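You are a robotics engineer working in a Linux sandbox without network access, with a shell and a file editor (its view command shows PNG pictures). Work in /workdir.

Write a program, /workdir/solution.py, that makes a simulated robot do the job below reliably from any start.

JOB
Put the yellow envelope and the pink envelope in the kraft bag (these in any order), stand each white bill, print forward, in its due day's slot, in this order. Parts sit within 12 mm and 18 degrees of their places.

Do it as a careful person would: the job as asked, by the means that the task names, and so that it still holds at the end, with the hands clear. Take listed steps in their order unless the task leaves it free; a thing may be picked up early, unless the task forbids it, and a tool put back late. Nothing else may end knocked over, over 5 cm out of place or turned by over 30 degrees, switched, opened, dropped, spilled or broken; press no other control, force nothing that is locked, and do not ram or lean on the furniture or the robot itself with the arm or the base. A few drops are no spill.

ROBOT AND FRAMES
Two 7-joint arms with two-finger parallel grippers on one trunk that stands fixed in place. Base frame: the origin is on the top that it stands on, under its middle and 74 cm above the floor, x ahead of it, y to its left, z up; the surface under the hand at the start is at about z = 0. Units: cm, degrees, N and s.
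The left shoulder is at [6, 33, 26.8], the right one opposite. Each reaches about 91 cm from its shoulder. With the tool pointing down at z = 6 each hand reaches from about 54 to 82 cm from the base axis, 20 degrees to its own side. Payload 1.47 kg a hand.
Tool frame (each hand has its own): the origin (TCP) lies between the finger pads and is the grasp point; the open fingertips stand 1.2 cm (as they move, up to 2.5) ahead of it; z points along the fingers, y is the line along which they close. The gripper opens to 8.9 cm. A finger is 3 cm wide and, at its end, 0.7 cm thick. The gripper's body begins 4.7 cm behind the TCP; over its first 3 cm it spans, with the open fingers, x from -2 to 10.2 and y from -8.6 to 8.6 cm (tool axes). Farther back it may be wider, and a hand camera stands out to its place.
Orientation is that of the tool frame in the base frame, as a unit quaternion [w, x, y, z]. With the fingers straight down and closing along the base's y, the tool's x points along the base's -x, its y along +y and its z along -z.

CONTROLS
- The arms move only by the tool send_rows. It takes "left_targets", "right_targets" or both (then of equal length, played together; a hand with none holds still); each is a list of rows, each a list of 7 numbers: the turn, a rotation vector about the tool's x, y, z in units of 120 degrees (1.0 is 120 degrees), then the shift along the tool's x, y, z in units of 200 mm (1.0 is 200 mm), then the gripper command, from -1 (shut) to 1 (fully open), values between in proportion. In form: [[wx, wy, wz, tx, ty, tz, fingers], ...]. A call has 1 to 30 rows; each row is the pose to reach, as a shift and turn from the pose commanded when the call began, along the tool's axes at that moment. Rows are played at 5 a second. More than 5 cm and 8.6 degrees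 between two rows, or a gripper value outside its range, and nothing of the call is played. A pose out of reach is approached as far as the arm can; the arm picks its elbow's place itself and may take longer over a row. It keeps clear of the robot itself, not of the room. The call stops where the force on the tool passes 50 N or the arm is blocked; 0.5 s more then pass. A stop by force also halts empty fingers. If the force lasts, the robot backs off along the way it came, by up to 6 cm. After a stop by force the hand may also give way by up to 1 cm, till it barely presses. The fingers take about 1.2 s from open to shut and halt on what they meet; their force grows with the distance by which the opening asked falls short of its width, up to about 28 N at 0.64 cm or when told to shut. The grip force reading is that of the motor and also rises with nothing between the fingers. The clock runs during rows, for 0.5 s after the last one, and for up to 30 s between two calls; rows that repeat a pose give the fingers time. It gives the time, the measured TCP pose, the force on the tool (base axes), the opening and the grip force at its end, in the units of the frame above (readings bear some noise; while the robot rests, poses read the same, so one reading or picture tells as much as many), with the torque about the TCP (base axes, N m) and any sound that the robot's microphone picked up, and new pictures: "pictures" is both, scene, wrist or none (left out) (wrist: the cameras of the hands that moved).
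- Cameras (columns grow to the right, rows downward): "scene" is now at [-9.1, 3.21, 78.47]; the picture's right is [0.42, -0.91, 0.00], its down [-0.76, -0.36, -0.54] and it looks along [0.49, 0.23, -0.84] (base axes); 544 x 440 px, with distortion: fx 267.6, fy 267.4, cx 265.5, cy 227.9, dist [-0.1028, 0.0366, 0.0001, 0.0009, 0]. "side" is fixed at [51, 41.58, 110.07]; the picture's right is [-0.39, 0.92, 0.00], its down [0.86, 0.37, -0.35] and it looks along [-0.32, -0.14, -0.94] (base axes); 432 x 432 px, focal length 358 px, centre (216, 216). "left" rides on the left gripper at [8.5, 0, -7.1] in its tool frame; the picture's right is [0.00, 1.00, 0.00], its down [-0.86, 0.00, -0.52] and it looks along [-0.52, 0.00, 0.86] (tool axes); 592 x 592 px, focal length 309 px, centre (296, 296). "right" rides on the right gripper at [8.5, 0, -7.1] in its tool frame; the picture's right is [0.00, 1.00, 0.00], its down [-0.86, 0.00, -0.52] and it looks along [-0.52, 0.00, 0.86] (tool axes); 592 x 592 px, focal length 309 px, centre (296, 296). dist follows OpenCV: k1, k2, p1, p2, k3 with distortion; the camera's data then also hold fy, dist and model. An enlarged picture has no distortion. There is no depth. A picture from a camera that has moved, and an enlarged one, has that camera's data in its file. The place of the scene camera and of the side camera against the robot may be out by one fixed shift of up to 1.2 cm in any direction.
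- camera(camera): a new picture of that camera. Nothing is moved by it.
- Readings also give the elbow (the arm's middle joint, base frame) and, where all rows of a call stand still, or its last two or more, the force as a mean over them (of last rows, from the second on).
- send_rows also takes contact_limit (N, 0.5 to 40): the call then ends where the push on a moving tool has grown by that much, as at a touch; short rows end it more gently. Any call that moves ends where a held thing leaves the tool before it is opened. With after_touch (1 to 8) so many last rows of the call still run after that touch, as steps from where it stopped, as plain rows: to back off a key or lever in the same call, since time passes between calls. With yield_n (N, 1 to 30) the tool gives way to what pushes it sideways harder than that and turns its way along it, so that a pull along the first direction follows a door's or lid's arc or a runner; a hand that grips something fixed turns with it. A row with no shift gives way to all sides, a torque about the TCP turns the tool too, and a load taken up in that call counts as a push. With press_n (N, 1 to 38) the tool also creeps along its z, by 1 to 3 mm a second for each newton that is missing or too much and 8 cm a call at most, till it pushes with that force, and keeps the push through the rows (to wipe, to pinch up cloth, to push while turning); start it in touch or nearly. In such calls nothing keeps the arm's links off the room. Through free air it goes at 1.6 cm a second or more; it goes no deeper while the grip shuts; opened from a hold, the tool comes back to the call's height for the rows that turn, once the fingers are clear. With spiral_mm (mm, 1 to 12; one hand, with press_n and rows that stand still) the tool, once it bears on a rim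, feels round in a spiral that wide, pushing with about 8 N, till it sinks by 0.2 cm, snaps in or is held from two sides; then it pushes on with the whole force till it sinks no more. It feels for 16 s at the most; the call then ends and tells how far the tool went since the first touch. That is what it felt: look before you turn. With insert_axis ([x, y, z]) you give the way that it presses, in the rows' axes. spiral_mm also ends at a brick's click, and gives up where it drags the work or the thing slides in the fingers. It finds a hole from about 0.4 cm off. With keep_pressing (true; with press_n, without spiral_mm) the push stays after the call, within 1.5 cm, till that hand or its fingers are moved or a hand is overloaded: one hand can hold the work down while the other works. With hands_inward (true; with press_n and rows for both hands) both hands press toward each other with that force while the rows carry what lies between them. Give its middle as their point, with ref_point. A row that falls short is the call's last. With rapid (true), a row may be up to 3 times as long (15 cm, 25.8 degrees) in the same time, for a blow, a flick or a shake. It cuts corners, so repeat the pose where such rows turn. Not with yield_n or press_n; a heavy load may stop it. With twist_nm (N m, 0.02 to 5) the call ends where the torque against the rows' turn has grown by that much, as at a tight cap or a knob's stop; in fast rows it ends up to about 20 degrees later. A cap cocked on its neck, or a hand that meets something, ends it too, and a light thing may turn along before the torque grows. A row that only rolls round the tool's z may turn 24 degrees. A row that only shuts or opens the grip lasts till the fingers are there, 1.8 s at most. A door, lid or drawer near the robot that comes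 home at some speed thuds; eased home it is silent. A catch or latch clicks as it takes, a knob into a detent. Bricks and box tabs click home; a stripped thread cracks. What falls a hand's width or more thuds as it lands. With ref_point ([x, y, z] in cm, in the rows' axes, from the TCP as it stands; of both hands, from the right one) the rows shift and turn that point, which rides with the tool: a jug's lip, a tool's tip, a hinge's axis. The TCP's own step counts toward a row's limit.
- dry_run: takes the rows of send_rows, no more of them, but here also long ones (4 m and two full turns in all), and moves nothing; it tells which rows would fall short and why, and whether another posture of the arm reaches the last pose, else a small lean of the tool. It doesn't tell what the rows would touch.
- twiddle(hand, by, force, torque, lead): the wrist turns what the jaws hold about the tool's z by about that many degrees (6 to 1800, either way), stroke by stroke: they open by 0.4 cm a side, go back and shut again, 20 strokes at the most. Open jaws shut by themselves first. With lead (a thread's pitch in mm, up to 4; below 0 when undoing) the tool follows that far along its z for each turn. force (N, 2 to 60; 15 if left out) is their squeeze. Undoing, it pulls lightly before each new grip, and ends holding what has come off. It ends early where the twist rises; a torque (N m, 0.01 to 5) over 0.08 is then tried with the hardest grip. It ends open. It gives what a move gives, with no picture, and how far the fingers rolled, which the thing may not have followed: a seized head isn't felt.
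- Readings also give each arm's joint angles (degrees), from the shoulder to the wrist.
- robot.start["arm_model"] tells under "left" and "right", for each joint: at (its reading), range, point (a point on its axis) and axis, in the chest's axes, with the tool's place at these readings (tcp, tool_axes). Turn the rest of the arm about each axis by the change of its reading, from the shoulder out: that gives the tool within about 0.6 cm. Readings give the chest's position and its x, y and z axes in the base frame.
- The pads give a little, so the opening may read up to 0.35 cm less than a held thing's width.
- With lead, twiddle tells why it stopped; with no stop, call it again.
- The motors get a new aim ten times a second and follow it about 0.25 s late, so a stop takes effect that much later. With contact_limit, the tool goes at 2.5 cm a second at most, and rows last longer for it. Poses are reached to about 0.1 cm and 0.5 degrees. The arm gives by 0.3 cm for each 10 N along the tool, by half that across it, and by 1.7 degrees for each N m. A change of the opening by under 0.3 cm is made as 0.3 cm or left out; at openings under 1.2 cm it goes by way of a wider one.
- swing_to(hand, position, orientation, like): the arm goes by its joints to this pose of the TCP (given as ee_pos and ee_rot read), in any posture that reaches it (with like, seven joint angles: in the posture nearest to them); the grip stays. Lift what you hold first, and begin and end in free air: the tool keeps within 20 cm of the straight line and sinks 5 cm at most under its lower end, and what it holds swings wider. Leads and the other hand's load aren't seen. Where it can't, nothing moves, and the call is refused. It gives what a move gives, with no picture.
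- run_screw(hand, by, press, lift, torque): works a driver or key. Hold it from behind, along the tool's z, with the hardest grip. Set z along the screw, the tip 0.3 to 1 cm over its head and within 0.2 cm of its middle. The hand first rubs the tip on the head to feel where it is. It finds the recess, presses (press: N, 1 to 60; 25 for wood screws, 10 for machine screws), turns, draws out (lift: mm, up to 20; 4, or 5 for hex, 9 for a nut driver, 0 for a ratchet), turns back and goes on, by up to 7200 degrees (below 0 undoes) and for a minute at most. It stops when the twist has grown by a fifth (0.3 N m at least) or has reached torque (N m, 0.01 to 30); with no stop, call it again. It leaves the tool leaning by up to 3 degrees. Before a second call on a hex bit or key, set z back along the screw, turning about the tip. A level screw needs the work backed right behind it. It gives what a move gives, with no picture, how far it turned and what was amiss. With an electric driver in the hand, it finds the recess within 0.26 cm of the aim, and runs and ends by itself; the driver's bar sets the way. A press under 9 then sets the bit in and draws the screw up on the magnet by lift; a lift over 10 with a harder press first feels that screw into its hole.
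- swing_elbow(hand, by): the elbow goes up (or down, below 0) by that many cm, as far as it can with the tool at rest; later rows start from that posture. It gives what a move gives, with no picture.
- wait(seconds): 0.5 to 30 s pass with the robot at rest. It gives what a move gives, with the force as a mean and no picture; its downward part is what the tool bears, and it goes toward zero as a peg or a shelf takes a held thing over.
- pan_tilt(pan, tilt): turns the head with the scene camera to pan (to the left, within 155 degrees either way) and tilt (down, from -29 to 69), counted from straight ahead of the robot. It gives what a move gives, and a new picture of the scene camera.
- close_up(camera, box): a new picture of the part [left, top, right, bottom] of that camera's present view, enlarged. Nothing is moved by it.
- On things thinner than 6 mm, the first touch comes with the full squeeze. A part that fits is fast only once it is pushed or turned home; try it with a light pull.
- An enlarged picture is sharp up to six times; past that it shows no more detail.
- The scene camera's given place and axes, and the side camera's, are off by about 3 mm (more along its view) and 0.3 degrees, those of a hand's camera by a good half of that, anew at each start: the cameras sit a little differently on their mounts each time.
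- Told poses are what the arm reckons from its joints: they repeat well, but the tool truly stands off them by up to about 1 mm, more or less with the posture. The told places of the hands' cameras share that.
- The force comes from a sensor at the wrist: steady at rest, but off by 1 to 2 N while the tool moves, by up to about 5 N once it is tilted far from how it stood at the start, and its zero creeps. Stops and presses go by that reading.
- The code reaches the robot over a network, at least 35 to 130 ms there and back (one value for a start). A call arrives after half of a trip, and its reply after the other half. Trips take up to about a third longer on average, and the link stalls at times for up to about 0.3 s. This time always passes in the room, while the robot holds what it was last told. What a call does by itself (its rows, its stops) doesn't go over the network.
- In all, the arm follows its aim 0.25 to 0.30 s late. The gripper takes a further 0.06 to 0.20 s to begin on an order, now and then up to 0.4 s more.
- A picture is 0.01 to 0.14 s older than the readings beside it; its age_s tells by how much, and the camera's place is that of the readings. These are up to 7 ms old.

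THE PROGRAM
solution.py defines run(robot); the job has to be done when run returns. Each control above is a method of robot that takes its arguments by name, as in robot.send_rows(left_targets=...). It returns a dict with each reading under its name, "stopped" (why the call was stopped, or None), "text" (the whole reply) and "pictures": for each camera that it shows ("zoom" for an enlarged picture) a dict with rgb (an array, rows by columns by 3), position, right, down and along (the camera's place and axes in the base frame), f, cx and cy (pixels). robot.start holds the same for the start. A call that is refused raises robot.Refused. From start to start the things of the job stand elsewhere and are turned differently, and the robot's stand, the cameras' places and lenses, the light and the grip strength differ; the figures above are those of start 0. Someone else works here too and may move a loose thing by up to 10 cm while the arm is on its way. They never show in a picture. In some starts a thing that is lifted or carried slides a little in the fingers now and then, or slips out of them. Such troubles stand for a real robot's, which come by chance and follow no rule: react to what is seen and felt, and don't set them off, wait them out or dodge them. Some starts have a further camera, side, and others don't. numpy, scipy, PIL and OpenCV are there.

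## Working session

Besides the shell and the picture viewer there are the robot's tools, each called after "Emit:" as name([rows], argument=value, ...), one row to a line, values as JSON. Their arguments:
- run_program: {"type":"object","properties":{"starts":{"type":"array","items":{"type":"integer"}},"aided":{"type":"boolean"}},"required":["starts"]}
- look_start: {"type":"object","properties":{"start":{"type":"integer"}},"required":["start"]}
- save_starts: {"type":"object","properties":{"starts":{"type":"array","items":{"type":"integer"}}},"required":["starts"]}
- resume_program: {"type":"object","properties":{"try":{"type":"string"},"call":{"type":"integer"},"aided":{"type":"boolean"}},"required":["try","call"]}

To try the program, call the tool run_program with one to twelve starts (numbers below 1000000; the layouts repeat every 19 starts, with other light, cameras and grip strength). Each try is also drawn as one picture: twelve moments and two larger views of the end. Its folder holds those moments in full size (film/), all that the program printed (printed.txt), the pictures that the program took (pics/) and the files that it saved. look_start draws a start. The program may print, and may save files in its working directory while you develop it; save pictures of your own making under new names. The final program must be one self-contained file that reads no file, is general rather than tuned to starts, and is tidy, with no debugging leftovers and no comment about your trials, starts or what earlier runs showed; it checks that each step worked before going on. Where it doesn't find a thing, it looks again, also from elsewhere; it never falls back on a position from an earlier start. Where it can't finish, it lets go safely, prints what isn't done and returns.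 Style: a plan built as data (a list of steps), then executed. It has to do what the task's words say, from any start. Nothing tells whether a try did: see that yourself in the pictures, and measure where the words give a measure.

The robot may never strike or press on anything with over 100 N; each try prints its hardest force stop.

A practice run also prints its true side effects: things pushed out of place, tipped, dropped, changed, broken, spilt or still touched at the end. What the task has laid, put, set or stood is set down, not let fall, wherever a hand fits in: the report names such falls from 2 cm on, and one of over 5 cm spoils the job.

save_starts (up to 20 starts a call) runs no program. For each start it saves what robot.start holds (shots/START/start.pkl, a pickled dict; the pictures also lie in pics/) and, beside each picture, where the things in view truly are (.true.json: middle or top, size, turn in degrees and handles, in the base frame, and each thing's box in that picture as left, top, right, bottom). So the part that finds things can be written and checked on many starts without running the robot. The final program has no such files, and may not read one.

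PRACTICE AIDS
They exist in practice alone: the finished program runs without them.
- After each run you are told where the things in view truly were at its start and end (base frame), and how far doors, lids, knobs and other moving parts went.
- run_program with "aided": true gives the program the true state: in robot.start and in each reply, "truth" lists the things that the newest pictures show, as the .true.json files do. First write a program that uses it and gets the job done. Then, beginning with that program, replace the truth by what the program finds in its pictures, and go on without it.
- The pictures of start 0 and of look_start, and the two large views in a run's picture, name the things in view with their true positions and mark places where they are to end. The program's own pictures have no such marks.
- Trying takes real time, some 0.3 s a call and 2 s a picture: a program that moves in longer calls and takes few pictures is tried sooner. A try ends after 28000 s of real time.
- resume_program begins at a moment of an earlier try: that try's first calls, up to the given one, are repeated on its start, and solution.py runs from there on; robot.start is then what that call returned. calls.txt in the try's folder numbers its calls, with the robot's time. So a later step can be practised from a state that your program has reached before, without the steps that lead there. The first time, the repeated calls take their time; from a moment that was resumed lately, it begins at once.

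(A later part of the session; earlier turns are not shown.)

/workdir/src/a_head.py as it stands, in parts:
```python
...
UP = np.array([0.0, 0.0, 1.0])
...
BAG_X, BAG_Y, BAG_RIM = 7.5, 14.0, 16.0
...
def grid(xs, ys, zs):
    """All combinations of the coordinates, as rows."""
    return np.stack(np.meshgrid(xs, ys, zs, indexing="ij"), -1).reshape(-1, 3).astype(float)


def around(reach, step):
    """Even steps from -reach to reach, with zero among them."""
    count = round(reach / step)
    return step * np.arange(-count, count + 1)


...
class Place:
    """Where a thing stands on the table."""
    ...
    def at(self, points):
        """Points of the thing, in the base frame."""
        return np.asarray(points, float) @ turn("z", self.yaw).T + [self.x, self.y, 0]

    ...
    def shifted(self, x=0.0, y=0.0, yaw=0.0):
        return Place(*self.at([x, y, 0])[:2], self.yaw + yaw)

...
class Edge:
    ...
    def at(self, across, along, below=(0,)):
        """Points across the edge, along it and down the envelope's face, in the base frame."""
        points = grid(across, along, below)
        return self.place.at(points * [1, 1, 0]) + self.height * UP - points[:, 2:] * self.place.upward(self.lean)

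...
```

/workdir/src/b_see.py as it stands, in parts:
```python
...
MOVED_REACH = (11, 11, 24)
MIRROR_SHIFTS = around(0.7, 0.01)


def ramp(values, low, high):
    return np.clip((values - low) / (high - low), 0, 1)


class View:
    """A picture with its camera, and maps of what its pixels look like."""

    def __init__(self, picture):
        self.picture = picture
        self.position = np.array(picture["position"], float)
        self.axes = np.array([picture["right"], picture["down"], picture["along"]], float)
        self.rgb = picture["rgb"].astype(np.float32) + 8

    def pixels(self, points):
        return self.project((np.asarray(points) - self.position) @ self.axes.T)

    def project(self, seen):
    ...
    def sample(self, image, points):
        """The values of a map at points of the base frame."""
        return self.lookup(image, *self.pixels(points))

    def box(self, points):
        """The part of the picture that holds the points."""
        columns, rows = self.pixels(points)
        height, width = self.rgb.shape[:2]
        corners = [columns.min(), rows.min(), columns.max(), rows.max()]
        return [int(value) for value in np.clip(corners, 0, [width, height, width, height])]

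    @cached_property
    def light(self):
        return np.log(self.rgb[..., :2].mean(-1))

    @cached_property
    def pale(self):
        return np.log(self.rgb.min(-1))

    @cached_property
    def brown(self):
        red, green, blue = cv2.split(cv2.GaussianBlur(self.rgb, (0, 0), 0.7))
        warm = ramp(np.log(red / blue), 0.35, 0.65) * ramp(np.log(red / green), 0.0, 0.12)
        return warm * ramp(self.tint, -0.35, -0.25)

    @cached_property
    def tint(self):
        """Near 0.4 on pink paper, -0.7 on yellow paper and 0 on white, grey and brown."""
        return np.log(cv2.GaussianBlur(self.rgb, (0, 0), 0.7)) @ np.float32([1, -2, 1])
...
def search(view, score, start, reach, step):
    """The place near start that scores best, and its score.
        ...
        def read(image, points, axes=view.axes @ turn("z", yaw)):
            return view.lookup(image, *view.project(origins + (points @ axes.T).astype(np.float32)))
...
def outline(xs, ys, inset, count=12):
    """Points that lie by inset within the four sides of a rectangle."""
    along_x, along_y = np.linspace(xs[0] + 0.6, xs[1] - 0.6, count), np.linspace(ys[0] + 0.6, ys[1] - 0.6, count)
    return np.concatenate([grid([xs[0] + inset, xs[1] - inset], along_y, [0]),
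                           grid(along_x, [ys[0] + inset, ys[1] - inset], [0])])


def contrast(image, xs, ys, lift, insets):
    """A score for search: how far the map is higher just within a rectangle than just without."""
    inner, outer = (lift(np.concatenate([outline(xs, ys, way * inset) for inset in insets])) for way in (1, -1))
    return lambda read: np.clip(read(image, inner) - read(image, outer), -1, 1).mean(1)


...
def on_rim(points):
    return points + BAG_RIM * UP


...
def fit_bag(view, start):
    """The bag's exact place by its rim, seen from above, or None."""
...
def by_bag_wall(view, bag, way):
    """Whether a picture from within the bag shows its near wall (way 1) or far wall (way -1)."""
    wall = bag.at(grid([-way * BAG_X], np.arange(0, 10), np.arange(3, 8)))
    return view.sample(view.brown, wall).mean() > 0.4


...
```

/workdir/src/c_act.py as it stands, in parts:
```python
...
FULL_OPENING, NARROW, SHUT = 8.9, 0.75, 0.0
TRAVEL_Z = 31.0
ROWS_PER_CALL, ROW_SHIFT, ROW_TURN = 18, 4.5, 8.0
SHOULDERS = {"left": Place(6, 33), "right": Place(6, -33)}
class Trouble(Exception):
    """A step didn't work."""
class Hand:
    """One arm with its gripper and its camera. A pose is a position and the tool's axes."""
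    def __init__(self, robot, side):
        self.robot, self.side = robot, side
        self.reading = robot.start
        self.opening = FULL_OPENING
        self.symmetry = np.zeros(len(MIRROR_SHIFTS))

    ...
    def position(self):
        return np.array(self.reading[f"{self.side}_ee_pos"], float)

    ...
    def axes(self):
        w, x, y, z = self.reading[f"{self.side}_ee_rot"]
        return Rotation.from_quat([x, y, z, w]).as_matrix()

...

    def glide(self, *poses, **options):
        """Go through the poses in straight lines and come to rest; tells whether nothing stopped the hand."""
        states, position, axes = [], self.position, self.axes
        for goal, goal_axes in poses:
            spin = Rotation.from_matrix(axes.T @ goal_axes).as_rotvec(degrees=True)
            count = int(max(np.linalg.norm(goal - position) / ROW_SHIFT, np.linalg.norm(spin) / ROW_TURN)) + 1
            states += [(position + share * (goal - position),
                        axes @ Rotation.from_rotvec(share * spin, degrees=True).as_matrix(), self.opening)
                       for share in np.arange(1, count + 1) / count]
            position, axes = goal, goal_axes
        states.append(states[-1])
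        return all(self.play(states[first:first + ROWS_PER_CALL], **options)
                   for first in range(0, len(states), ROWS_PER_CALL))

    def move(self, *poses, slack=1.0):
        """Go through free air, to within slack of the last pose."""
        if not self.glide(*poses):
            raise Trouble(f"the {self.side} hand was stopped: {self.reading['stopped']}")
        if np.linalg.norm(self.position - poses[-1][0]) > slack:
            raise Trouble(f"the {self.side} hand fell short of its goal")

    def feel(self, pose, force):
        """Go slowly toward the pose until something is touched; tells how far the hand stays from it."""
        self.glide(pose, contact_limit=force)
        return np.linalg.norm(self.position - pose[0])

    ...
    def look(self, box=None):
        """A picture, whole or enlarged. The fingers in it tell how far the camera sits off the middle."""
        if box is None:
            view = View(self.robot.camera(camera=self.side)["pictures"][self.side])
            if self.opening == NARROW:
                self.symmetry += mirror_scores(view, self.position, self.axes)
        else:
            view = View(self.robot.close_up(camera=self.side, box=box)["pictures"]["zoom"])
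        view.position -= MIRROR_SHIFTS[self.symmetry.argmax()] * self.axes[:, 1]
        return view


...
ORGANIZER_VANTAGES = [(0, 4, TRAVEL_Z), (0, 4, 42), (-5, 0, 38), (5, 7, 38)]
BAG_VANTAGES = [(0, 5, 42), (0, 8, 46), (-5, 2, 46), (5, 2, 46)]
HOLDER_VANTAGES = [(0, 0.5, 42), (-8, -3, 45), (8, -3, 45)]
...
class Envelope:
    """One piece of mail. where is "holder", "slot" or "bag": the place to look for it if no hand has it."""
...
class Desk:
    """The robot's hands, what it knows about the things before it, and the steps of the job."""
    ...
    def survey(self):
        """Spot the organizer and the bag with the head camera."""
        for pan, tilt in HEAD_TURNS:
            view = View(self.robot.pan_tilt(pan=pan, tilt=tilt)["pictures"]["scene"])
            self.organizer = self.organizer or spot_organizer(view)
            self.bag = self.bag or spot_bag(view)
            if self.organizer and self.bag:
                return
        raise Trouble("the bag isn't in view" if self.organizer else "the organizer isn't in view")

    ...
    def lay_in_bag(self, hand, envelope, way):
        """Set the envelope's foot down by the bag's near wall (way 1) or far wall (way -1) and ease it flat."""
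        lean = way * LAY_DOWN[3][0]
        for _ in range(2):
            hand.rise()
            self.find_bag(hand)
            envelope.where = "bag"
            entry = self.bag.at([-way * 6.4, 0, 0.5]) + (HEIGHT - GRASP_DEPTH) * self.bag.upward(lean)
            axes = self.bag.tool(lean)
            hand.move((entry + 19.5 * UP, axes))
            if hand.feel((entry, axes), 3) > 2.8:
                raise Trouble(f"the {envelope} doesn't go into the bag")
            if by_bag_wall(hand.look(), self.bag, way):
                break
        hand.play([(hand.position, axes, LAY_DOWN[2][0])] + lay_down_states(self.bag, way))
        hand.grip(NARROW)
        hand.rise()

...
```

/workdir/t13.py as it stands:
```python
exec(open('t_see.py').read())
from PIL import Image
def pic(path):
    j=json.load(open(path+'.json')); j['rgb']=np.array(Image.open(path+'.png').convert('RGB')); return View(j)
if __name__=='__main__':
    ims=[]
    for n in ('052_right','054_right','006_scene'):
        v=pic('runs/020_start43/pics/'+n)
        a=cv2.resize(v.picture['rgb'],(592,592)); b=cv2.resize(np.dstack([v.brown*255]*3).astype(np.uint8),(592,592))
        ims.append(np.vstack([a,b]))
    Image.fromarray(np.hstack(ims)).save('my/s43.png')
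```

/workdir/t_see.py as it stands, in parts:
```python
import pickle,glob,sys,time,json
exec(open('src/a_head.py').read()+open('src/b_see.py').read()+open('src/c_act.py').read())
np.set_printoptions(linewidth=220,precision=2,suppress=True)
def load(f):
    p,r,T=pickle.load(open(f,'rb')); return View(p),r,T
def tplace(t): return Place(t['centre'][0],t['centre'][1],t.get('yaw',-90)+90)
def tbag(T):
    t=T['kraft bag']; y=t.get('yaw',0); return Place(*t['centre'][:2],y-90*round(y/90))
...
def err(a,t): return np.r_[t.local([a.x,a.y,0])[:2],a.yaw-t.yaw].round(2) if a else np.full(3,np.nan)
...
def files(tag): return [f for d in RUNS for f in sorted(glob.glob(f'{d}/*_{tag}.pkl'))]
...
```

Emit:
save_starts(starts=[120,121,122,123,124,125,126,127,128,129,130,131,132,133,134,135,136,137,138,139])

```text
shots/120: start.pkl, pics/000_scene.true.json, pics/000_right.true.json, pics/000_left.true.json, pics/000_side.true.json
shots/121: start.pkl, pics/000_scene.true.json, pics/000_right.true.json, pics/000_left.true.json, pics/000_side.true.json
shots/122: start.pkl, pics/000_scene.true.json, pics/000_right.true.json, pics/000_left.true.json, pics/000_side.true.json
shots/123: start.pkl, pics/000_scene.true.json, pics/000_right.true.json, pics/000_left.true.json, pics/000_side.true.json
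shots/124: start.pkl, pics/000_scene.true.json, pics/000_right.true.json, pics/000_left.true.json, pics/000_side.true.json
shots/125: start.pkl, pics/000_scene.true.json, pics/000_right.true.json, pics/000_left.true.json, pics/000_side.true.json
shots/126: start.pkl, pics/000_scene.true.json, pics/000_right.true.json, pics/000_left.true.json, pics/000_side.true.json
shots/127: start.pkl, pics/000_scene.true.json, pics/000_right.true.json, pics/000_left.true.json, pics/000_side.true.json
shots/128: start.pkl, pics/000_scene.true.json, pics/000_right.true.json, pics/000_left.true.json, pics/000_side.true.json
shots/129: start.pkl, pics/000_scene.true.json, pics/000_right.true.json, pics/000_left.true.json, pics/000_side.true.json
shots/130: start.pkl, pics/000_scene.true.json, pics/000_right.true.json, pics/000_left.true.json, pics/000_side.true.json
shots/131: start.pkl, pics/000_scene.true.json, pics/000_right.true.json, pics/000_left.true.json, pics/000_side.true.json
shots/132: start.pkl, pics/000_scene.true.json, pics/000_right.true.json, pics/000_left.true.json, pics/000_side.true.json
shots/133: start.pkl, pics/000_scene.true.json, pics/000_right.true.json, pics/000_left.true.json, pics/000_side.true.json
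shots/134: start.pkl, pics/000_scene.true.json, pics/000_right.true.json, pics/000_left.true.json, pics/000_side.true.json
shots/135: start.pkl, pics/000_scene.true.json, pics/000_right.true.json, pics/000_left.true.json, pics/000_side.true.json
shots/136: start.pkl, pics/000_scene.true.json, pics/000_right.true.json, pics/000_left.true.json, pics/000_side.true.json
shots/137: start.pkl, pics/000_scene.true.json, pics/000_right.true.json, pics/000_left.true.json, pics/000_side.true.json
shots/138: start.pkl, pics/000_scene.true.json, pics/000_right.true.json, pics/000_left.true.json, pics/000_side.true.json
shots/139: start.pkl, pics/000_scene.true.json, pics/000_right.true.json, pics/000_left.true.json, pics/000_side.true.json
```

```bash
cd /workdir; cat > t17.py <<'E'
exec(open('t13.py').read().split("if __name__")[0])
import os
R=[]
for s in sorted(int(x) for x in os.listdir('shots')):
    d=pickle.load(open(f'shots/{s}/start.pkl','rb'))
    for cam in ('left','right','scene'):
        rgb=d['pictures'][cam]['rgb'].astype(np.float32)+8
        L=np.log(cv2.GaussianBlur(rgb,(0,0),1.5))
        med=np.median((L-L[...,1:2]).reshape(-1,3),0)[[0,2]]
        noise=np.median(abs(np.log(rgb)-L)[...,1]); br=np.median(rgb[...,1]); sat=(rgb.min(-1)>=262).mean()
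        R.append((s,cam,*med,noise,br,sat))
A=np.array([r[2:] for r in R])
for c in ('left','right','scene'):
    m=np.array([r[1]==c for r in R]); print(c,'mean',A[m].mean(0).round(3),'sd',A[m].std(0).round(3),'min',A[m].min(0).round(3),'max',A[m].max(0).round(3))
mu=A.mean(0); sd=A.std(0)
for r,a in zip(R,A):
    if (abs(a-mu)/sd).max()>2.5: print(r[:2],np.round(a,3).tolist())
E
python3 t17.py
```

```text
left mean [  0.06  -0.13   0.01 133.18   0.  ] sd [ 0.04  0.04  0.   13.45  0.  ] min [ -0.09  -0.22   0.01 101.     0.  ] max [  0.14  -0.06   0.02 174.     0.01]
right mean [  0.05  -0.1    0.01 126.69   0.  ] sd [ 0.04  0.04  0.   14.51  0.01] min [-0.15 -0.2   0.01 89.    0.  ] max [  0.16  -0.02   0.02 161.     0.05]
scene mean [  0.05  -0.09   0.01 116.33   0.01] sd [0.04 0.04 0.   9.73 0.02] min [-0.04 -0.23  0.01 95.    0.  ] max [  0.13  -0.     0.02 141.     0.12]
(0, 'scene') [0.069, -0.145, 0.01, 127.0, 0.065]
(2, 'scene') [0.082, -0.061, 0.016, 121.0, 0.045]
(5, 'left') [0.063, -0.11, 0.005, 163.0, 0.008]
(6, 'left') [0.131, -0.217, 0.008, 110.0, 0.0]
(9, 'left') [-0.093, -0.073, 0.011, 120.0, 0.0]
(13, 'right') [0.038, -0.095, 0.02, 120.0, 0.0]
(15, 'scene') [0.046, -0.101, 0.007, 134.0, 0.043]
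(23, 'scene') [0.027, -0.048, 0.013, 117.0, 0.049]
(24, 'left') [0.102, -0.219, 0.017, 124.0, 0.0]
(25, 'left') [-0.007, -0.071, 0.011, 174.0, 0.01]
(29, 'scene') [0.053, -0.068, 0.007, 126.0, 0.065]
(30, 'scene') [0.131, -0.227, 0.016, 106.0, 0.0]
(32, 'scene') [0.03, -0.073, 0.013, 126.0, 0.053]
(37, 'right') [0.061, -0.112, 0.007, 144.0, 0.047]
(43, 'right') [-0.147, -0.024, 0.013, 129.0, 0.0]
(53, 'left') [0.082, -0.153, 0.02, 105.0, 0.0]
(100, 'right') [0.036, -0.114, 0.013, 89.0, 0.0]
(100, 'scene') [0.059, -0.091, 0.006, 117.0, 0.071]
(103, 'right') [0.115, -0.12, 0.02, 123.0, 0.0]
(113, 'left') [0.08, -0.153, 0.006, 163.0, 0.009]
(121, 'scene') [0.01, -0.068, 0.014, 116.0, 0.043]
(134, 'right') [-0.046, -0.035, 0.008, 132.0, 0.001]
(136, 'scene') [0.002, -0.029, 0.007, 129.0, 0.124]
(139, 'right') [0.156, -0.178, 0.013, 153.0, 0.001]
(1003, 'left') [0.142, -0.207, 0.02, 101.0, 0.0]
```

```bash
cd /workdir; python3 - <<'E'
import re
s=open('src/b_see.py').read()
s=s.replace('''class View:
    """A picture with its camera, and maps of what its pixels look like."""

    def __init__(self, picture):
''','''def colour_cast(picture):
    """A camera's gains for red, green and blue, from a picture that is mostly grey."""
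    rgb = picture["rgb"] + BLACK_LEVEL
    return np.median(rgb / rgb[..., 1:2], axis=(0, 1))


class View:
    """A picture with its camera, and maps of what its pixels look like."""

    def __init__(self, picture, cast):
''')
s=s.replace('''self.rgb = picture["rgb"].astype(np.float32) + 8''','''self.rgb = np.float32((picture["rgb"] + BLACK_LEVEL) / cast)''')
s=s.replace('''MIRROR_SHIFTS = around(0.7, 0.01)
''','''MIRROR_SHIFTS = around(0.7, 0.01)
BLACK_LEVEL = 8.0
''')
s=s.replace('''    @cached_property
    def brown(self):
        red, green, blue = cv2.split(cv2.GaussianBlur(self.rgb, (0, 0), 0.7))
        warm = ramp(np.log(red / blue), 0.35, 0.65) * ramp(np.log(red / green), 0.0, 0.12)
        return warm * ramp(self.tint, -0.35, -0.25)
''','''    @cached_property
    def warm(self):
        """High on wood and kraft paper, also where yellow paper throws its light on them."""
        red, green, blue = cv2.split(cv2.GaussianBlur(self.rgb, (0, 0), 0.7))
        return ramp(np.log(red / blue), 0.2, 0.5) * ramp(np.log(red / green), -0.05, 0.07)

    @cached_property
    def brown(self):
        return self.warm * ramp(self.tint, -0.3, -0.2)
''')
s=s.replace("return view.sample(view.brown, wall).mean() > 0.4","return view.sample(view.warm, wall).mean() > 0.4")
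open('src/b_see.py','w').write(s)
s=open('src/c_act.py').read()
s=s.replace('''        self.reading = robot.start
        self.opening''','''        self.reading = robot.start
        self.cast = colour_cast(robot.start["pictures"][side])
        self.opening''')
s=s.replace('''["pictures"][self.side])
''','''["pictures"][self.side], self.cast)
''').replace('''["pictures"]["zoom"])''','''["pictures"]["zoom"], self.cast)''')
s=s.replace('''            view = View(self.robot.pan_tilt(pan=pan, tilt=tilt)["pictures"]["scene"])
''','''            picture = self.robot.pan_tilt(pan=pan, tilt=tilt)["pictures"]["scene"]
            view = View(picture, colour_cast(picture))
''')
open('src/c_act.py','w').write(s)
s=open('t_see.py').read()
s=s.replace('''    p,r,T=pickle.load(open(f,'rb')); return View(p),r,T''','''    p,r,T=pickle.load(open(f,'rb')); d=f.rsplit('/',1)[0]
    if p.get('dist') is not None: return View(p,colour_cast(p)),r,T
    side=min(('left','right'),key=lambda h:np.linalg.norm(np.array(r[h+'_ee_pos'])-p['position']))
    return View(p,runcast(d,side)),r,T
from PIL import Image
from functools import lru_cache
@lru_cache(None)
def runcast(d,side): return colour_cast({'rgb':np.array(Image.open(f'{d}/pics/000_{side}.png').convert('RGB'))})
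def pic(path,side=None):
    j=json.load(open(path+'.json')); j['rgb']=np.array(Image.open(path+'.png').convert('RGB')); cam=side or path.rsplit('_',1)[1]
    return View(j,colour_cast(j) if cam=='scene' else runcast(path.rsplit('/',2)[0],'left' if cam=='zoom' else cam))''')
open('t_see.py','w').write(s)
E
grep -n "cast" src/c_act.py
cat > t18.py <<'E'
from t_see import *
def stats(v,pts):
    c=np.log(v.sample(cv2.GaussianBlur(v.rgb,(0,0),.7),pts)); 
    return np.array([c[:,0]-c[:,2],c[:,0]-c[:,1],c@[1,-2,1]])
for f in files('bag_yell')+files('bagged_yell')+files('bag_pink')+files('bagged_pink'):
    v,r,T=load(f); b=tbag(T)
    i=stats(v,b.at(on_rim(outline((-BAG_X,BAG_X),(-BAG_Y,BAG_Y),.5)))); o=stats(v,b.at(on_rim(outline((-BAG_X,BAG_X),(-BAG_Y,BAG_Y),-.5))))
    p=fit_bag(v,b.shifted(1,-1,2))
    sc=search(v,contrast(v.brown,(-BAG_X,BAG_X),(-BAG_Y,BAG_Y),on_rim,(.15,.4)),p,(0,0,0),(1,1,1))[1] if p else 0
    print(f[5:],'in',np.percentile(i,30,axis=1),np.median(i,1),'out',np.median(o,1),err(p,b),round(sc,2))
E
python3 t18.py
```

```text
19:        self.cast = colour_cast(robot.start["pictures"][side])
93:            view = View(self.robot.camera(camera=self.side)["pictures"][self.side], self.cast)
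97:            view = View(self.robot.close_up(camera=self.side, box=box)["pictures"]["zoom"], self.cast)
178:            view = View(picture, colour_cast(picture))
008_start0/015_bag_yell.pkl in [ 0.26  0.13 -0.07] [ 0.6   0.28 -0.03] out [-0.05 -0.    0.04] [-0.    0.29  0.5 ] 0.59
008_start16/015_bag_yell.pkl in [ 0.52  0.13 -0.08] [ 0.62  0.28 -0.06] out [-0.    0.    0.01] [-0.16  0.03  0.5 ] 0.64
008_start5/015_bag_yell.pkl in [ 0.38  0.12 -0.04] [ 0.54  0.27 -0.02] out [-0.08 -0.01  0.06] [-0.4   0.25  0.5 ] 0.65
008_start6/015_bag_yell.pkl in [ 0.38  0.12 -0.06] [ 0.57  0.27 -0.04] out [-0.04 -0.    0.04] [-0.02 -0.69  0.5 ] 0.44
012_start20/016_bag_yell.pkl in [ 0.68  0.3  -0.12] [ 0.81  0.36 -0.08] out [ 0.15  0.06 -0.02] [0.22 0.77 0.5 ] 0.51
012_start21/016_bag_yell.pkl in [ 0.54  0.27 -0.03] [ 0.56  0.27 -0.01] out [0.1  0.05 0.03] [0.25 0.56 0.67] 0.58
012_start22/016_bag_yell.pkl in [ 0.59  0.26 -0.08] [ 0.61  0.29 -0.05] out [0.09 0.03 0.01] [0.11 0.33 0.  ] 0.55
012_start23/016_bag_yell.pkl in [ 0.59  0.26 -0.09] [ 0.68  0.29 -0.07] out [ 0.42  0.11 -0.03] [-0.28  0.95  0.17] 0.53
012_start26/016_bag_yell.pkl in [ 0.62  0.29 -0.08] [ 0.66  0.31 -0.04] out [0.17 0.07 0.  ] [0.25 0.7  0.5 ] 0.53
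012_start27/016_bag_yell.pkl in [ 0.57  0.27 -0.08] [ 0.73  0.33 -0.05] out [0.09 0.04 0.01] [0.23 1.07 0.33] 0.52
012_start28/016_bag_yell.pkl in [ 0.53  0.25 -0.06] [ 0.58  0.28 -0.03] out [0.38 0.15 0.  ] [0.43 0.68 0.67] 0.49
012_start29/016_bag_yell.pkl in [ 0.56  0.27 -0.04] [ 0.58  0.28 -0.04] out [0.1  0.04 0.  ] [ 0.24  0.72 -0.17] 0.5
012_start31/016_bag_yell.pkl in [ 0.54  0.25 -0.06] [ 0.58  0.26 -0.05] out [0.17 0.06 0.01] [-0.27  1.2   0.5 ] 0.54
012_start32/016_bag_yell.pkl in [ 0.61  0.27 -0.08] [ 0.72  0.32 -0.06] out [ 0.05  0.01 -0.01] [-0.02  0.71  0.5 ] 0.54
012_start33/016_bag_yell.pkl in [ 0.66  0.28 -0.08] [ 0.78  0.35 -0.07] out [ 0.1   0.05 -0.01] [-0.07  0.76  0.  ] 0.53
012_start34/016_bag_yell.pkl in [ 0.59  0.29 -0.07] [ 0.68  0.32 -0.06] out [ 0.09  0.04 -0.01] [ 0.12  0.86 -0.33] 0.57
008_start0/017_bagged_yell.pkl in [ 0.2   0.13 -0.1 ] [ 0.53  0.26 -0.03] out [-0.02  0.01  0.06] [0.07 0.36 1.  ] 0.62
008_start16/017_bagged_yell.pkl in [ 0.16  0.07 -0.1 ] [ 0.56  0.26 -0.04] out [0.01 0.   0.01] [-0.18  0.07  1.83] 0.63
008_start5/017_bagged_yell.pkl in [ 0.07  0.06 -0.05] [ 0.49  0.23 -0.01] out [-0.07 -0.01  0.06] [-0.39  0.21 -1.5 ] 0.62
008_start6/017_bagged_yell.pkl in [ 0.43  0.18 -0.11] [ 0.56  0.26 -0.07] out [-0.03 -0.    0.03] [-0.06  0.33  0.  ] 0.6
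012_start20/018_bagged_yell.pkl in [ 0.59  0.23 -0.16] [ 0.69  0.29 -0.1 ] out [ 0.22  0.1  -0.02] [0.22 0.98 0.33] 0.51
012_start21/018_bagged_yell.pkl in [ 0.51  0.25 -0.04] [ 0.58  0.27 -0.03] out [0.08 0.06 0.04] [0.25 0.47 1.  ] 0.56
012_start22/018_bagged_yell.pkl in [ 0.56  0.2  -0.11] [ 0.63  0.26 -0.09] out [0.06 0.02 0.  ] [ 0.14  0.58 -0.5 ] 0.54
012_start23/018_bagged_yell.pkl in [ 0.51  0.17 -0.13] [ 0.66  0.27 -0.09] out [ 0.29  0.09 -0.02] [-0.57  1.    1.17] 0.54
012_start26/018_bagged_yell.pkl in [ 0.6   0.26 -0.11] [ 0.65  0.29 -0.08] out [0.15 0.08 0.02] [0.25 0.47 0.67] 0.6
012_start27/018_bagged_yell.pkl in [ 0.59  0.15 -0.12] [ 0.63  0.26 -0.09] out [0.13 0.09 0.  ] [0.18 1.12 0.5 ] 0.52
012_start28/018_bagged_yell.pkl in [ 0.53  0.24 -0.09] [ 0.58  0.26 -0.05] out [0.3  0.15 0.01] [0.26 0.68 1.  ] 0.52
012_start29/018_bagged_yell.pkl in [ 0.55  0.24 -0.07] [ 0.61  0.26 -0.06] out [0.05 0.03 0.01] [0.   0.77 0.17] 0.56
012_start31/018_bagged_yell.pkl in [ 0.56  0.16 -0.12] [ 0.59  0.26 -0.07] out [0.12 0.06 0.01] [-0.31  1.23  0.5 ] 0.59
012_start32/018_bagged_yell.pkl in [ 0.57  0.19 -0.12] [ 0.66  0.27 -0.08] out [ 0.04  0.02 -0.  ] [0.02 0.68 0.67] 0.56
012_start33/018_bagged_yell.pkl in [ 0.58  0.23 -0.15] [ 0.66  0.27 -0.09] out [ 0.11  0.05 -0.01] [-0.23  0.83  1.  ] 0.51
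012_start34/018_bagged_yell.pkl in [ 0.61  0.21 -0.12] [ 0.67  0.28 -0.09] out [ 0.09  0.05 -0.  ] [ 0.16  0.82 -0.33] 0.58
008_start0/025_bag_pink.pkl in [ 0.27  0.22 -0.13] [ 0.61  0.27 -0.07] out [-0.05  0.02  0.07] [0.12 0.37 1.  ] 0.58
008_start16/025_bag_pink.pkl in [ 0.23  0.18 -0.1 ] [ 0.62  0.28 -0.07] out [-0.01  0.    0.03] [-0.12  0.08  2.17] 0.64
008_start5/025_bag_pink.pkl in [ 0.09  0.09 -0.05] [ 0.51  0.25 -0.01] out [-0.1  -0.02  0.06] [-0.39  0.27 -1.17] 0.69
008_start6/025_bag_pink.pkl in [ 0.23  0.13 -0.13] [ 0.6   0.27 -0.06] out [-0.06 -0.    0.06] [-0.28  0.35  0.  ] 0.53
012_start20/026_bag_pink.pkl in [ 0.78  0.28 -0.18] [ 0.82  0.33 -0.15] out [0.18 0.09 0.  ] [0.31 0.92 0.67] 0.47
012_start21/026_bag_pink.pkl in [ 0.55  0.26 -0.04] [ 0.59  0.28 -0.03] out [0.07 0.07 0.05] [0.25 0.47 0.83] 0.58
012_start22/026_bag_pink.pkl in [ 0.61  0.26 -0.11] [ 0.64  0.28 -0.08] out [0.07 0.05 0.02] [ 0.1   0.29 -0.33] 0.56
012_start23/026_bag_pink.pkl in [ 0.51  0.22 -0.14] [ 0.68  0.28 -0.1 ] out [ 0.26  0.13 -0.01] [-0.33  1.01  1.5 ] 0.51
012_start26/026_bag_pink.pkl in [ 0.63  0.28 -0.12] [ 0.71  0.3  -0.1 ] out [0.09 0.07 0.03] [0.25 0.56 0.33] 0.59
012_start27/026_bag_pink.pkl in [ 0.67  0.24 -0.18] [ 0.77  0.31 -0.13] out [0.09 0.06 0.03] [0.18 1.07 0.5 ] 0.52
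012_start28/026_bag_pink.pkl in [ 0.56  0.25 -0.08] [ 0.59  0.27 -0.06] out [0.33 0.17 0.02] [0.45 0.72 0.5 ] 0.5
012_start29/026_bag_pink.pkl in [ 0.59  0.24 -0.08] [ 0.62  0.27 -0.06] out [0.08 0.05 0.02] [-0.04  0.73 -0.17] 0.5
012_start31/026_bag_pink.pkl in [ 0.55  0.2  -0.1 ] [ 0.59  0.26 -0.07] out [0.09 0.07 0.02] [-0.27  1.23  0.5 ] 0.6
012_start32/026_bag_pink.pkl in [ 0.69  0.15 -0.16] [ 0.74  0.3  -0.12] out [0.01 0.02 0.01] [0.06 0.69 0.67] 0.55
012_start33/026_bag_pink.pkl in [ 0.68  0.27 -0.18] [ 0.81  0.31 -0.15] out [0.07 0.05 0.01] [-0.18  0.79  0.5 ] 0.57
012_start34/026_bag_pink.pkl in [ 0.66  0.23 -0.13] [ 0.74  0.29 -0.1 ] out [0.06 0.06 0.02] [ 0.12  0.87 -0.33] 0.56
008_start0/027_bagged_pink.pkl in [0.26 0.12 0.03] [0.51 0.28 0.04] out [-0.02  0.01  0.04] [0.   0.4  0.67] 0.61
008_start16/027_bagged_pink.pkl in [ 0.31  0.17 -0.01] [0.56 0.28 0.  ] out [-0.01  0.    0.02] [-0.19  0.07  2.  ] 0.65
008_start5/027_bagged_pink.pkl in [0.07 0.07 0.02] [0.47 0.25 0.04] out [-0.08 -0.01  0.07] [-0.36  0.16 -1.33] 0.71
008_start6/027_bagged_pink.pkl in [0.47 0.23 0.01] [0.57 0.27 0.03] out [-0.03  0.01  0.04] [-0.28  0.3   0.5 ] 0.58
012_start20/028_bagged_pink.pkl in [ 0.54  0.3  -0.01] [0.62 0.33 0.02] out [ 0.13  0.04 -0.01] [0.1  0.82 0.5 ] 0.54
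012_start21/028_bagged_pink.pkl in [0.49 0.27 0.01] [0.54 0.28 0.01] out [0.03 0.03 0.04] [0.25 0.61 0.5 ] 0.55
012_start22/028_bagged_pink.pkl in [ 0.55  0.19 -0.04] [ 0.6   0.28 -0.02] out [0.04 0.02 0.02] [0.04 0.44 0.33] 0.58
012_start23/028_bagged_pink.pkl in [ 0.41  0.27 -0.02] [ 0.57  0.3  -0.  ] out [ 0.43  0.2  -0.01] [-0.57  1.05  0.  ] 0.53
012_start26/028_bagged_pink.pkl in [0.5  0.29 0.01] [0.58 0.31 0.02] out [0.14 0.04 0.01] [0.24 0.72 0.33] 0.59
012_start27/028_bagged_pink.pkl in [0.47 0.28 0.01] [0.56 0.31 0.02] out [0.14 0.07 0.02] [0.13 1.07 0.17] 0.55
012_start28/028_bagged_pink.pkl in [0.47 0.26 0.  ] [0.54 0.28 0.02] out [0.3  0.16 0.02] [0.24 0.73 0.33] 0.52
012_start29/028_bagged_pink.pkl in [ 0.39  0.27 -0.  ] [0.55 0.29 0.01] out [0.02 0.02 0.01] [-0.01  0.81 -1.  ] 0.58
012_start31/028_bagged_pink.pkl in [ 0.34  0.26 -0.01] [0.54 0.28 0.  ] out [0.16 0.08 0.01] [-0.27  1.15  0.83] 0.56
012_start32/028_bagged_pink.pkl in [ 0.54  0.22 -0.02] [0.63 0.29 0.  ] out [ 0.05  0.02 -0.  ] [-0.05  0.62  0.17] 0.58
012_start33/028_bagged_pink.pkl in [ 0.46  0.28 -0.  ] [0.58 0.33 0.  ] out [ 0.07  0.05 -0.01] [-0.28  0.83 -0.17] 0.57
012_start34/028_bagged_pink.pkl in [ 0.47  0.28 -0.01] [0.59 0.33 0.01] out [0.1  0.05 0.01] [ 0.14  0.96 -0.33] 0.56
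```

```bash
cd /workdir; python3 t10.py; cat > t19.py <<'E'
from t_see import *
import re
for d in sorted(glob.glob('runs/020_*')):
    log=open(d+'/log.txt').read(); B=[eval(x) for x in re.findall(r'fit_bag (\[.*\])',log)] or [[32.8,-32.2,0]]
    out=[]
    for f in sorted(glob.glob(d+'/pics/*_right.png')+glob.glob(d+'/pics/*_left.png'))[2:]:
        v=pic(f[:-4]); b=Place(*B[0])
        if abs(v.position[1]-b.y-12)<7 and abs(v.position[0]-b.x)<6 and v.position[2]>45:
            p=fit_bag(v,b); sc=search(v,contrast(v.brown,(-BAG_X,BAG_X),(-BAG_Y,BAG_Y),on_rim,(.15,.4)),p,(0,0,0),(1,1,1))[1] if p else 0
            out.append(f'{f[-13:-10]} {p and np.round([p.x,p.y,p.yaw,sc],2)}')
        elif v.position[2]<18:
            out.append('wall '+' '.join('%.2f'%v.sample(v.warm,b.at(grid([-way*BAG_X],np.arange(0,10),np.arange(3,8)))).mean() for way in [1 if v.axes[2,0]<0 else -1]))
    print(d[-2:],'; '.join(out[:12]))
E
python3 t19.py
```

```text
_start0 [-0.8  0.   0. ] [-0.8  0.5  0. ] [0.29 0.59 0.33] ypwwwwwwwww True 0.92 0.023 1.1
start16 [-0.8 -1.   0. ] [-0.8 -0.5  0. ] [ 0.24  0.52 -0.16] ypwwwwwwwww True 0.86 0.022 1.1
_start5 [0.2 0.  0. ] [0.2 0.5 0. ] [ 0.15 -0.35 -0.4 ] ypwwwwwwwww True 0.89 0.02 1.2
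_start6 [0.2 0.  0. ] [0.2 0.5 0. ] [ 0.16 -0.21 -0.22] ypwwwwwwwww True 0.92 0.026 1.2
   runs/008_start6/054_hover_gas .pkl 0 True False
start20 [0.2 1.  0. ] [0.2 0.5 0. ] [-0.25 -0.33 -0.44] ypwwwwwwwww True 0.89 0.02 1.2
start21 [1.2 0.  0. ] [0.2 0.5 0. ] [-0.14 -0.01 -0.27] ypwwwwwwwww True 0.91 0.022 1.2
start22 [-0.8 -1.   0. ] [-0.8 -0.5  0. ] [-0.17  0.27  0.27] ypwwwwwwwww True 0.93 0.024 1.1
start23 [-0.8  1.   0. ] [0.2 0.5 0. ] [ 0.15  0.15 -0.27] ypwwwwwwwww True 0.86 0.019 1.1
start26 [-0.8  0.   0. ] [-0.8 -0.5  0. ] [ 0.06 -0.61  0.18] ypwwwwwwwww True 0.88 0.013 1.2
start27 [-0.8  1.   0. ] [0.2 1.5 0. ] [0.02 0.15 0.4 ] ypwwwwwwwww True 0.88 0.02 1.1
start28 [-0.8  1.   0. ] [0.2 1.5 0. ] [ 0.01 -0.37 -0.33] ypwwwwwwwww True 0.9 0.023 1.0
start29 [-0.8  1.   0. ] [-0.8  0.5  0. ] [-0.01  0.15 -0.44] ypwwwwwwwww True 0.89 0.022 1.0
start31 [1.2 0.  0. ] [0.2 0.5 0. ] [-0.12 -0.11  0.18] ypwwwwwwwww True 0.88 0.016 1.0
start32 [1.2 0.  0. ] [0.2 0.5 0. ] [-0.08  0.16 -0.04] ypwwwwwwwww True 0.85 0.022 1.0
start33 [0.2 1.  0. ] [0.2 0.5 0. ] [ 0.07 -0.51  0.2 ] ypwwwwwwwww True 0.93 0.027 1.0
start34 [0.2 0.  0. ] [-0.8 -0.5  0. ] [-0.25  0.52  0.22] ypwwwwwwwww True 0.92 0.026 1.2
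   runs/012_start34/049_hover_gym .pkl 0 True False
174 [ 0.03  0.04 -0.02] [0.15 0.19 0.21] [0.32 0.44 0.44]
39 050 [ 42.7  -27.57   0.     0.55]; wall 1.00; 057 [ 42.69 -27.57   0.17   0.65]; wall 1.00; 068 [ 41.58 -27.51   1.67   0.62]; 069 [ 41.55 -27.52   1.34   0.63]; 104 [ 41.59 -27.53   1.5    0.63]; wall 1.00; 115 [ 42.25 -27.48   1.67   0.62]; 116 [ 42.3  -27.48   1.5    0.62]
40 050 [ 37.65 -22.32   0.33   0.61]; wall 1.00; 057 [ 37.67 -22.31   0.33   0.63]; wall 1.00; 069 [ 36.65 -22.32   0.67   0.63]; 070 [ 36.65 -20.22   0.83   0.55]; 104 [ 36.71 -22.27   0.67   0.65]; wall 0.98; 115 [ 37.62 -22.32   1.33   0.62]; 116 [ 37.57 -22.32   1.17   0.63]
42 050 [ 42.7  -27.48   0.5    0.71]; wall 1.00; 057 [ 42.71 -27.48   0.5    0.68]; wall 1.00; 068 [ 41.75 -27.53   0.67   0.65]; 071 [ 41.72 -27.15   0.5    0.64]; 072 [ 41.72 -27.15   0.5    0.64]; 106 [ 41.75 -27.53   0.67   0.64]; wall 1.00; 117 [ 43.15 -27.54   1.5    0.68]; 118 [ 43.2  -27.54   1.5    0.68]
43 052 [ 32.35 -32.41   0.17   0.59]; 054 [ 32.36 -31.57  -0.17   0.54]; 056 [ 32.38 -32.39   0.17   0.7 ]; 058 [ 32.36 -32.45   0.5    0.63]; 061 [ 32.39 -32.37   0.17   0.59]; 063 [ 32.35 -32.5    0.17   0.54]; 065 [ 32.38 -32.43   0.17   0.7 ]; 067 [ 32.36 -32.46   0.33   0.63]; 070 [ 32.4  -32.32   0.17   0.59]; 072 [ 32.34 -32.39   0.     0.54]; 074 [ 32.38 -32.45   0.33   0.7 ]; 076 [ 32.31 -32.46   0.17   0.62]
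45 050 [ 43.15 -27.22   0.33   0.62]; wall 1.00; 057 [ 43.21 -27.13   0.5    0.58]; wall 1.00; 069 [ 42.1  -27.18   0.83   0.58]; 071 [ 42.1  -26.73   0.33   0.57]; 072 [ 42.1  -26.73   0.5    0.57]; 106 [ 42.1  -27.22   0.66   0.53]; wall 1.00; 117 [ 43.04 -27.22   1.66   0.61]; 118 [ 43.06 -27.18   1.5    0.62]
47 052 [ 38.2  -32.47   0.5    0.64]; wall 1.00; 059 [ 38.25 -32.33   0.67   0.62]; wall 1.00; 071 [ 37.25 -32.33   0.84   0.59]; 072 [ 37.25 -32.33   0.84   0.6 ]; 106 [ 37.26 -32.38   0.67   0.62]; wall 1.00; 117 [ 38.86 -32.3    0.84   0.64]; 118 [ 38.86 -32.3    0.84   0.64]
48 051 [ 42.64 -37.27   0.17   0.6 ]; wall 1.00; 058 [ 42.63 -37.27   0.34   0.61]; wall 1.00; 070 [ 41.58 -37.27   0.34   0.6 ]; 071 [ 41.58 -37.32   0.34   0.61]; 105 [ 41.6  -37.27   0.17   0.63]; wall 1.00; 116 [ 42.44 -36.93   1.     0.6 ]; 117 [ 42.48 -36.93   0.84   0.59]
51 054 [ 37.94 -37.79   0.33   0.58]; 056 [ 37.93 -37.19   0.33   0.66]; wall 1.00; 064 [ 37.63 -37.16  -0.     0.6 ]; wall 0.81; 076 [ 34.09 -36.91   2.83   0.6 ]; 078 [ 34.13 -37.02   2.5    0.6 ]; 079 [ 34.13 -37.02   2.5    0.6 ]; 113 [ 34.08 -37.02   2.5    0.58]; wall 1.00; 124 [ 35.03 -36.97   3.     0.58]; 125 [ 35.03 -36.97   3.     0.58]
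52 050 [ 42.86 -27.01   0.67   0.7 ]; wall 1.00; 057 [ 42.86 -27.01   0.5    0.6 ]; wall 1.00; 069 [ 41.95 -27.06   0.83   0.57]; 070 [ 41.9  -27.06   0.67   0.57]; 104 [ 41.97 -27.05   0.67   0.61]; wall 1.00; 115 [ 43.07 -27.09   1.83   0.54]; 116 [ 43.07 -27.09   1.83   0.56]
53 /02 [42.72 -7.41  0.    0.65]; wall 1.00; /03 [42.71 -7.43  0.34  0.64]; wall 1.00; /04 [41.75 -5.35  0.34  0.52]; /04 [41.76 -7.38  0.34  0.66]; /06 [41.81 -7.38  0.5   0.65]; wall 0.93; /07 [42.77 -7.42 -0.66  0.64]; /07 [42.81 -7.45 -0.66  0.62]
```

```bash
cd /workdir; python3 - <<'E'
s=open('src/c_act.py').read()
s=s.replace('''ROWS_PER_CALL, ROW_SHIFT, ROW_TURN = 18, 4.5, 8.0''','''ROWS_PER_CALL, ROW_SHIFT, ROW_TURN, CREEP = 18, 4.5, 8.0, 0.15''')
s=s.replace('''    def glide(self, *poses, **options):''','''    def glide(self, *poses, step=ROW_SHIFT, **options):''')
s=s.replace('''np.linalg.norm(goal - position) / ROW_SHIFT,''','''np.linalg.norm(goal - position) / step,''')
s=s.replace('''            if hand.feel((entry, axes), 3) > 2.8:
                raise Trouble(f"the {envelope} doesn't go into the bag")
''','''            if hand.feel((entry + 2.2 * UP, axes), 3) > 0.6:
                raise Trouble(f"the {envelope} doesn't go into the bag")
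            if not hand.glide((entry, axes), step=CREEP, contact_limit=2):
                hand.move((hand.position + 0.6 * UP, axes))
''')
s=s.replace("BAG_VANTAGES = [(0, 5, 42), (0, 8, 46), (-5, 2, 46), (5, 2, 46)]","BAG_VANTAGES = [(0, 2, 42), (0, 4, 47), (-5, 1, 45), (5, 1, 45)]")
open('src/c_act.py','w').write(s)
E
cat > exp_tail4.py <<'E'


def _bag(h):
    t = h.reading["truth"]; t = t["things"] if isinstance(t, dict) else t
    return [(x["name"], x["centre"], x.get("yaw"), x.get("tilt")) for x in t if x["name"] in ("kraft bag", "yellow envelope")]


def colour_cast(p): return np.array([1.05, 1, 0.9])


def run(robot):
    robot.start.setdefault("pictures", {}); robot.start["pictures"].setdefault("left", 0); robot.start["pictures"].setdefault("right", 0)
    desk = Desk(robot); h = desk.right; h.opening = SHUT
    desk.bag = Place(37.59, -37.16, 0.17)
    play = Hand.play
    def logged(self, states, **o):
        r = play(self, states, pictures="wrist", **o)
        print(len(states), h.position, h.reading["right_gripper_width"], h.reading["right_wrist_force"], (h.reading["stopped"] or "")[:30], _bag(h))
        return r
    Hand.play = logged
    desk.lay_in_bag(h, Envelope("yellow", 0), 1)
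E
cat src/a_head.py src/b_see.py src/c_act.py exp_tail4.py > solution.py
```

```text
(no output)
```

Emit:
resume_program(try="020_start51", call=53, aided=true)

```text
start 51: the program ran to its end; ended at 99 s after 10 calls; force stops 0; side effects: none; picture: runs/025_start51/film.png
truly, at the start (base frame, cm): yellow envelope middle [32.7, 31.7, 6.4], turned -98.0 degrees; kraft bag middle [37.8, -37.5, 6.4]; pink envelope middle [34.9, 31.2, 6.8], turned -98.0 degrees; rent bill middle [43.7, 30.5, 8.4], turned -98.0 degrees; phone bill middle [50.2, 29.4, 9.6], turned -98.0 degrees; water bill middle [39.2, 30.6, 7.6], turned -98.0 degrees; dentist bill middle [54.6, 29.0, 10.4], turned -98.0 degrees; power bill middle [48.0, 29.7, 9.2], turned -98.0 degrees; gym bill middle [52.3, 28.6, 10.0], turned -98.0 degrees; gas bill middle [37.1, 31.5, 7.2], turned -98.0 degrees; insurance bill middle [45.8, 29.6, 8.8], turned -98.0 degrees; cable bill middle [41.4, 30.4, 8.0], turned -98.0 degrees; letter holder middle [43.0, 30.3, 4.9], turned -98.0 degrees; bill organizer middle [30.8, -5.0, 5.0], turned -90.0 degrees
truly, at the end (base frame, cm): yellow envelope middle [35.1, -36.8, 0.1], turned -90.0 degrees; kraft bag middle [35.0, -37.6, 6.4]; pink envelope middle [34.9, 31.2, 6.8], turned -98.0 degrees; rent bill middle [43.7, 30.5, 8.4], turned -98.0 degrees; phone bill middle [50.2, 29.4, 9.6], turned -98.0 degrees; water bill middle [39.2, 30.6, 7.6], turned -98.0 degrees; dentist bill middle [54.6, 29.0, 10.4], turned -98.0 degrees; power bill middle [48.0, 29.7, 9.2], turned -98.0 degrees; gym bill middle [52.3, 28.7, 10.0], turned -98.0 degrees; gas bill middle [37.1, 31.5, 7.2], turned -98.0 degrees; insurance bill middle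 [45.8, 29.6, 8.8], turned -98.0 degrees; cable bill middle [41.4, 30.4, 8.0], turned -98.0 degrees; letter holder middle [43.0, 30.3, 4.9], turned -98.0 degrees; top panel middle [37.7, -66.5, 6.6], turned -90.0 degrees; short upright middle [23.9, -60.2, 3.6], turned -90.0 degrees; back panel middle [33.1, -66.5, 3.6], turned -90.0 degrees
2 [ 37.63 -35.21  42.03] 0.16 [0.0, -0.1, 0.0]  [('yellow envelope', [37.6, -35.5, 36.4], -90.0, 0), ('kraft bag', [37.5, -37.4, 6.4], None, None)]
4 [ 35.6  -37.07  29.16] 0.16 [-0.5, -0.7, 0.5]  [('yellow envelope', [33.5, -37.3, 23.9], -90.0, 22), ('kraft bag', [37.5, -37.4, 6.4], None, None)]
5 [ 35.63 -36.98  11.92] 0.16 [-0.3, -0.2, 0.2]  [('yellow envelope', [33.5, -37.2, 6.7], -90.0, 22), ('kraft bag', [37.5, -37.4, 6.4], None, None)]
16 [ 35.7  -36.99  10.17] 0.16 [-0.2, -0.6, 1.3] stopped in row 14 (right hand) [('yellow envelope', [33.6, -37.3, 4.9], -90.0, 22), ('kraft bag', [35.5, -37.6, 6.4], None, None)]
2 [ 35.75 -36.96  10.7 ] 0.16 [-0.4, -0.5, 0.4]  [('yellow envelope', [33.6, -37.2, 5.5], -90.0, 22), ('kraft bag', [35.5, -37.6, 6.4], None, None)]
25 [ 37.98 -37.05   7.04] 4.49 [0.2, -0.1, 0.2]  [('yellow envelope', [35.2, -36.8, 0.1], -89.0, 90), ('kraft bag', [35.3, -37.6, 6.3], None, None)]
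1 [ 37.99 -37.04   7.03] 0.75 [-0.2, 0.0, -0.1]  [('yellow envelope', [35.2, -36.8, 0.1], -89.0, 90), ('kraft bag', [35.1, -37.6, 6.4], None, None)]
8 [ 38.11 -37.14  31.01] 0.75 [0.2, 0.0, 0.1]  [('yellow envelope', [35.1, -36.8, 0.1], -90.0, 90), ('kraft bag', [35.0, -37.6, 6.4], None, None)]
```

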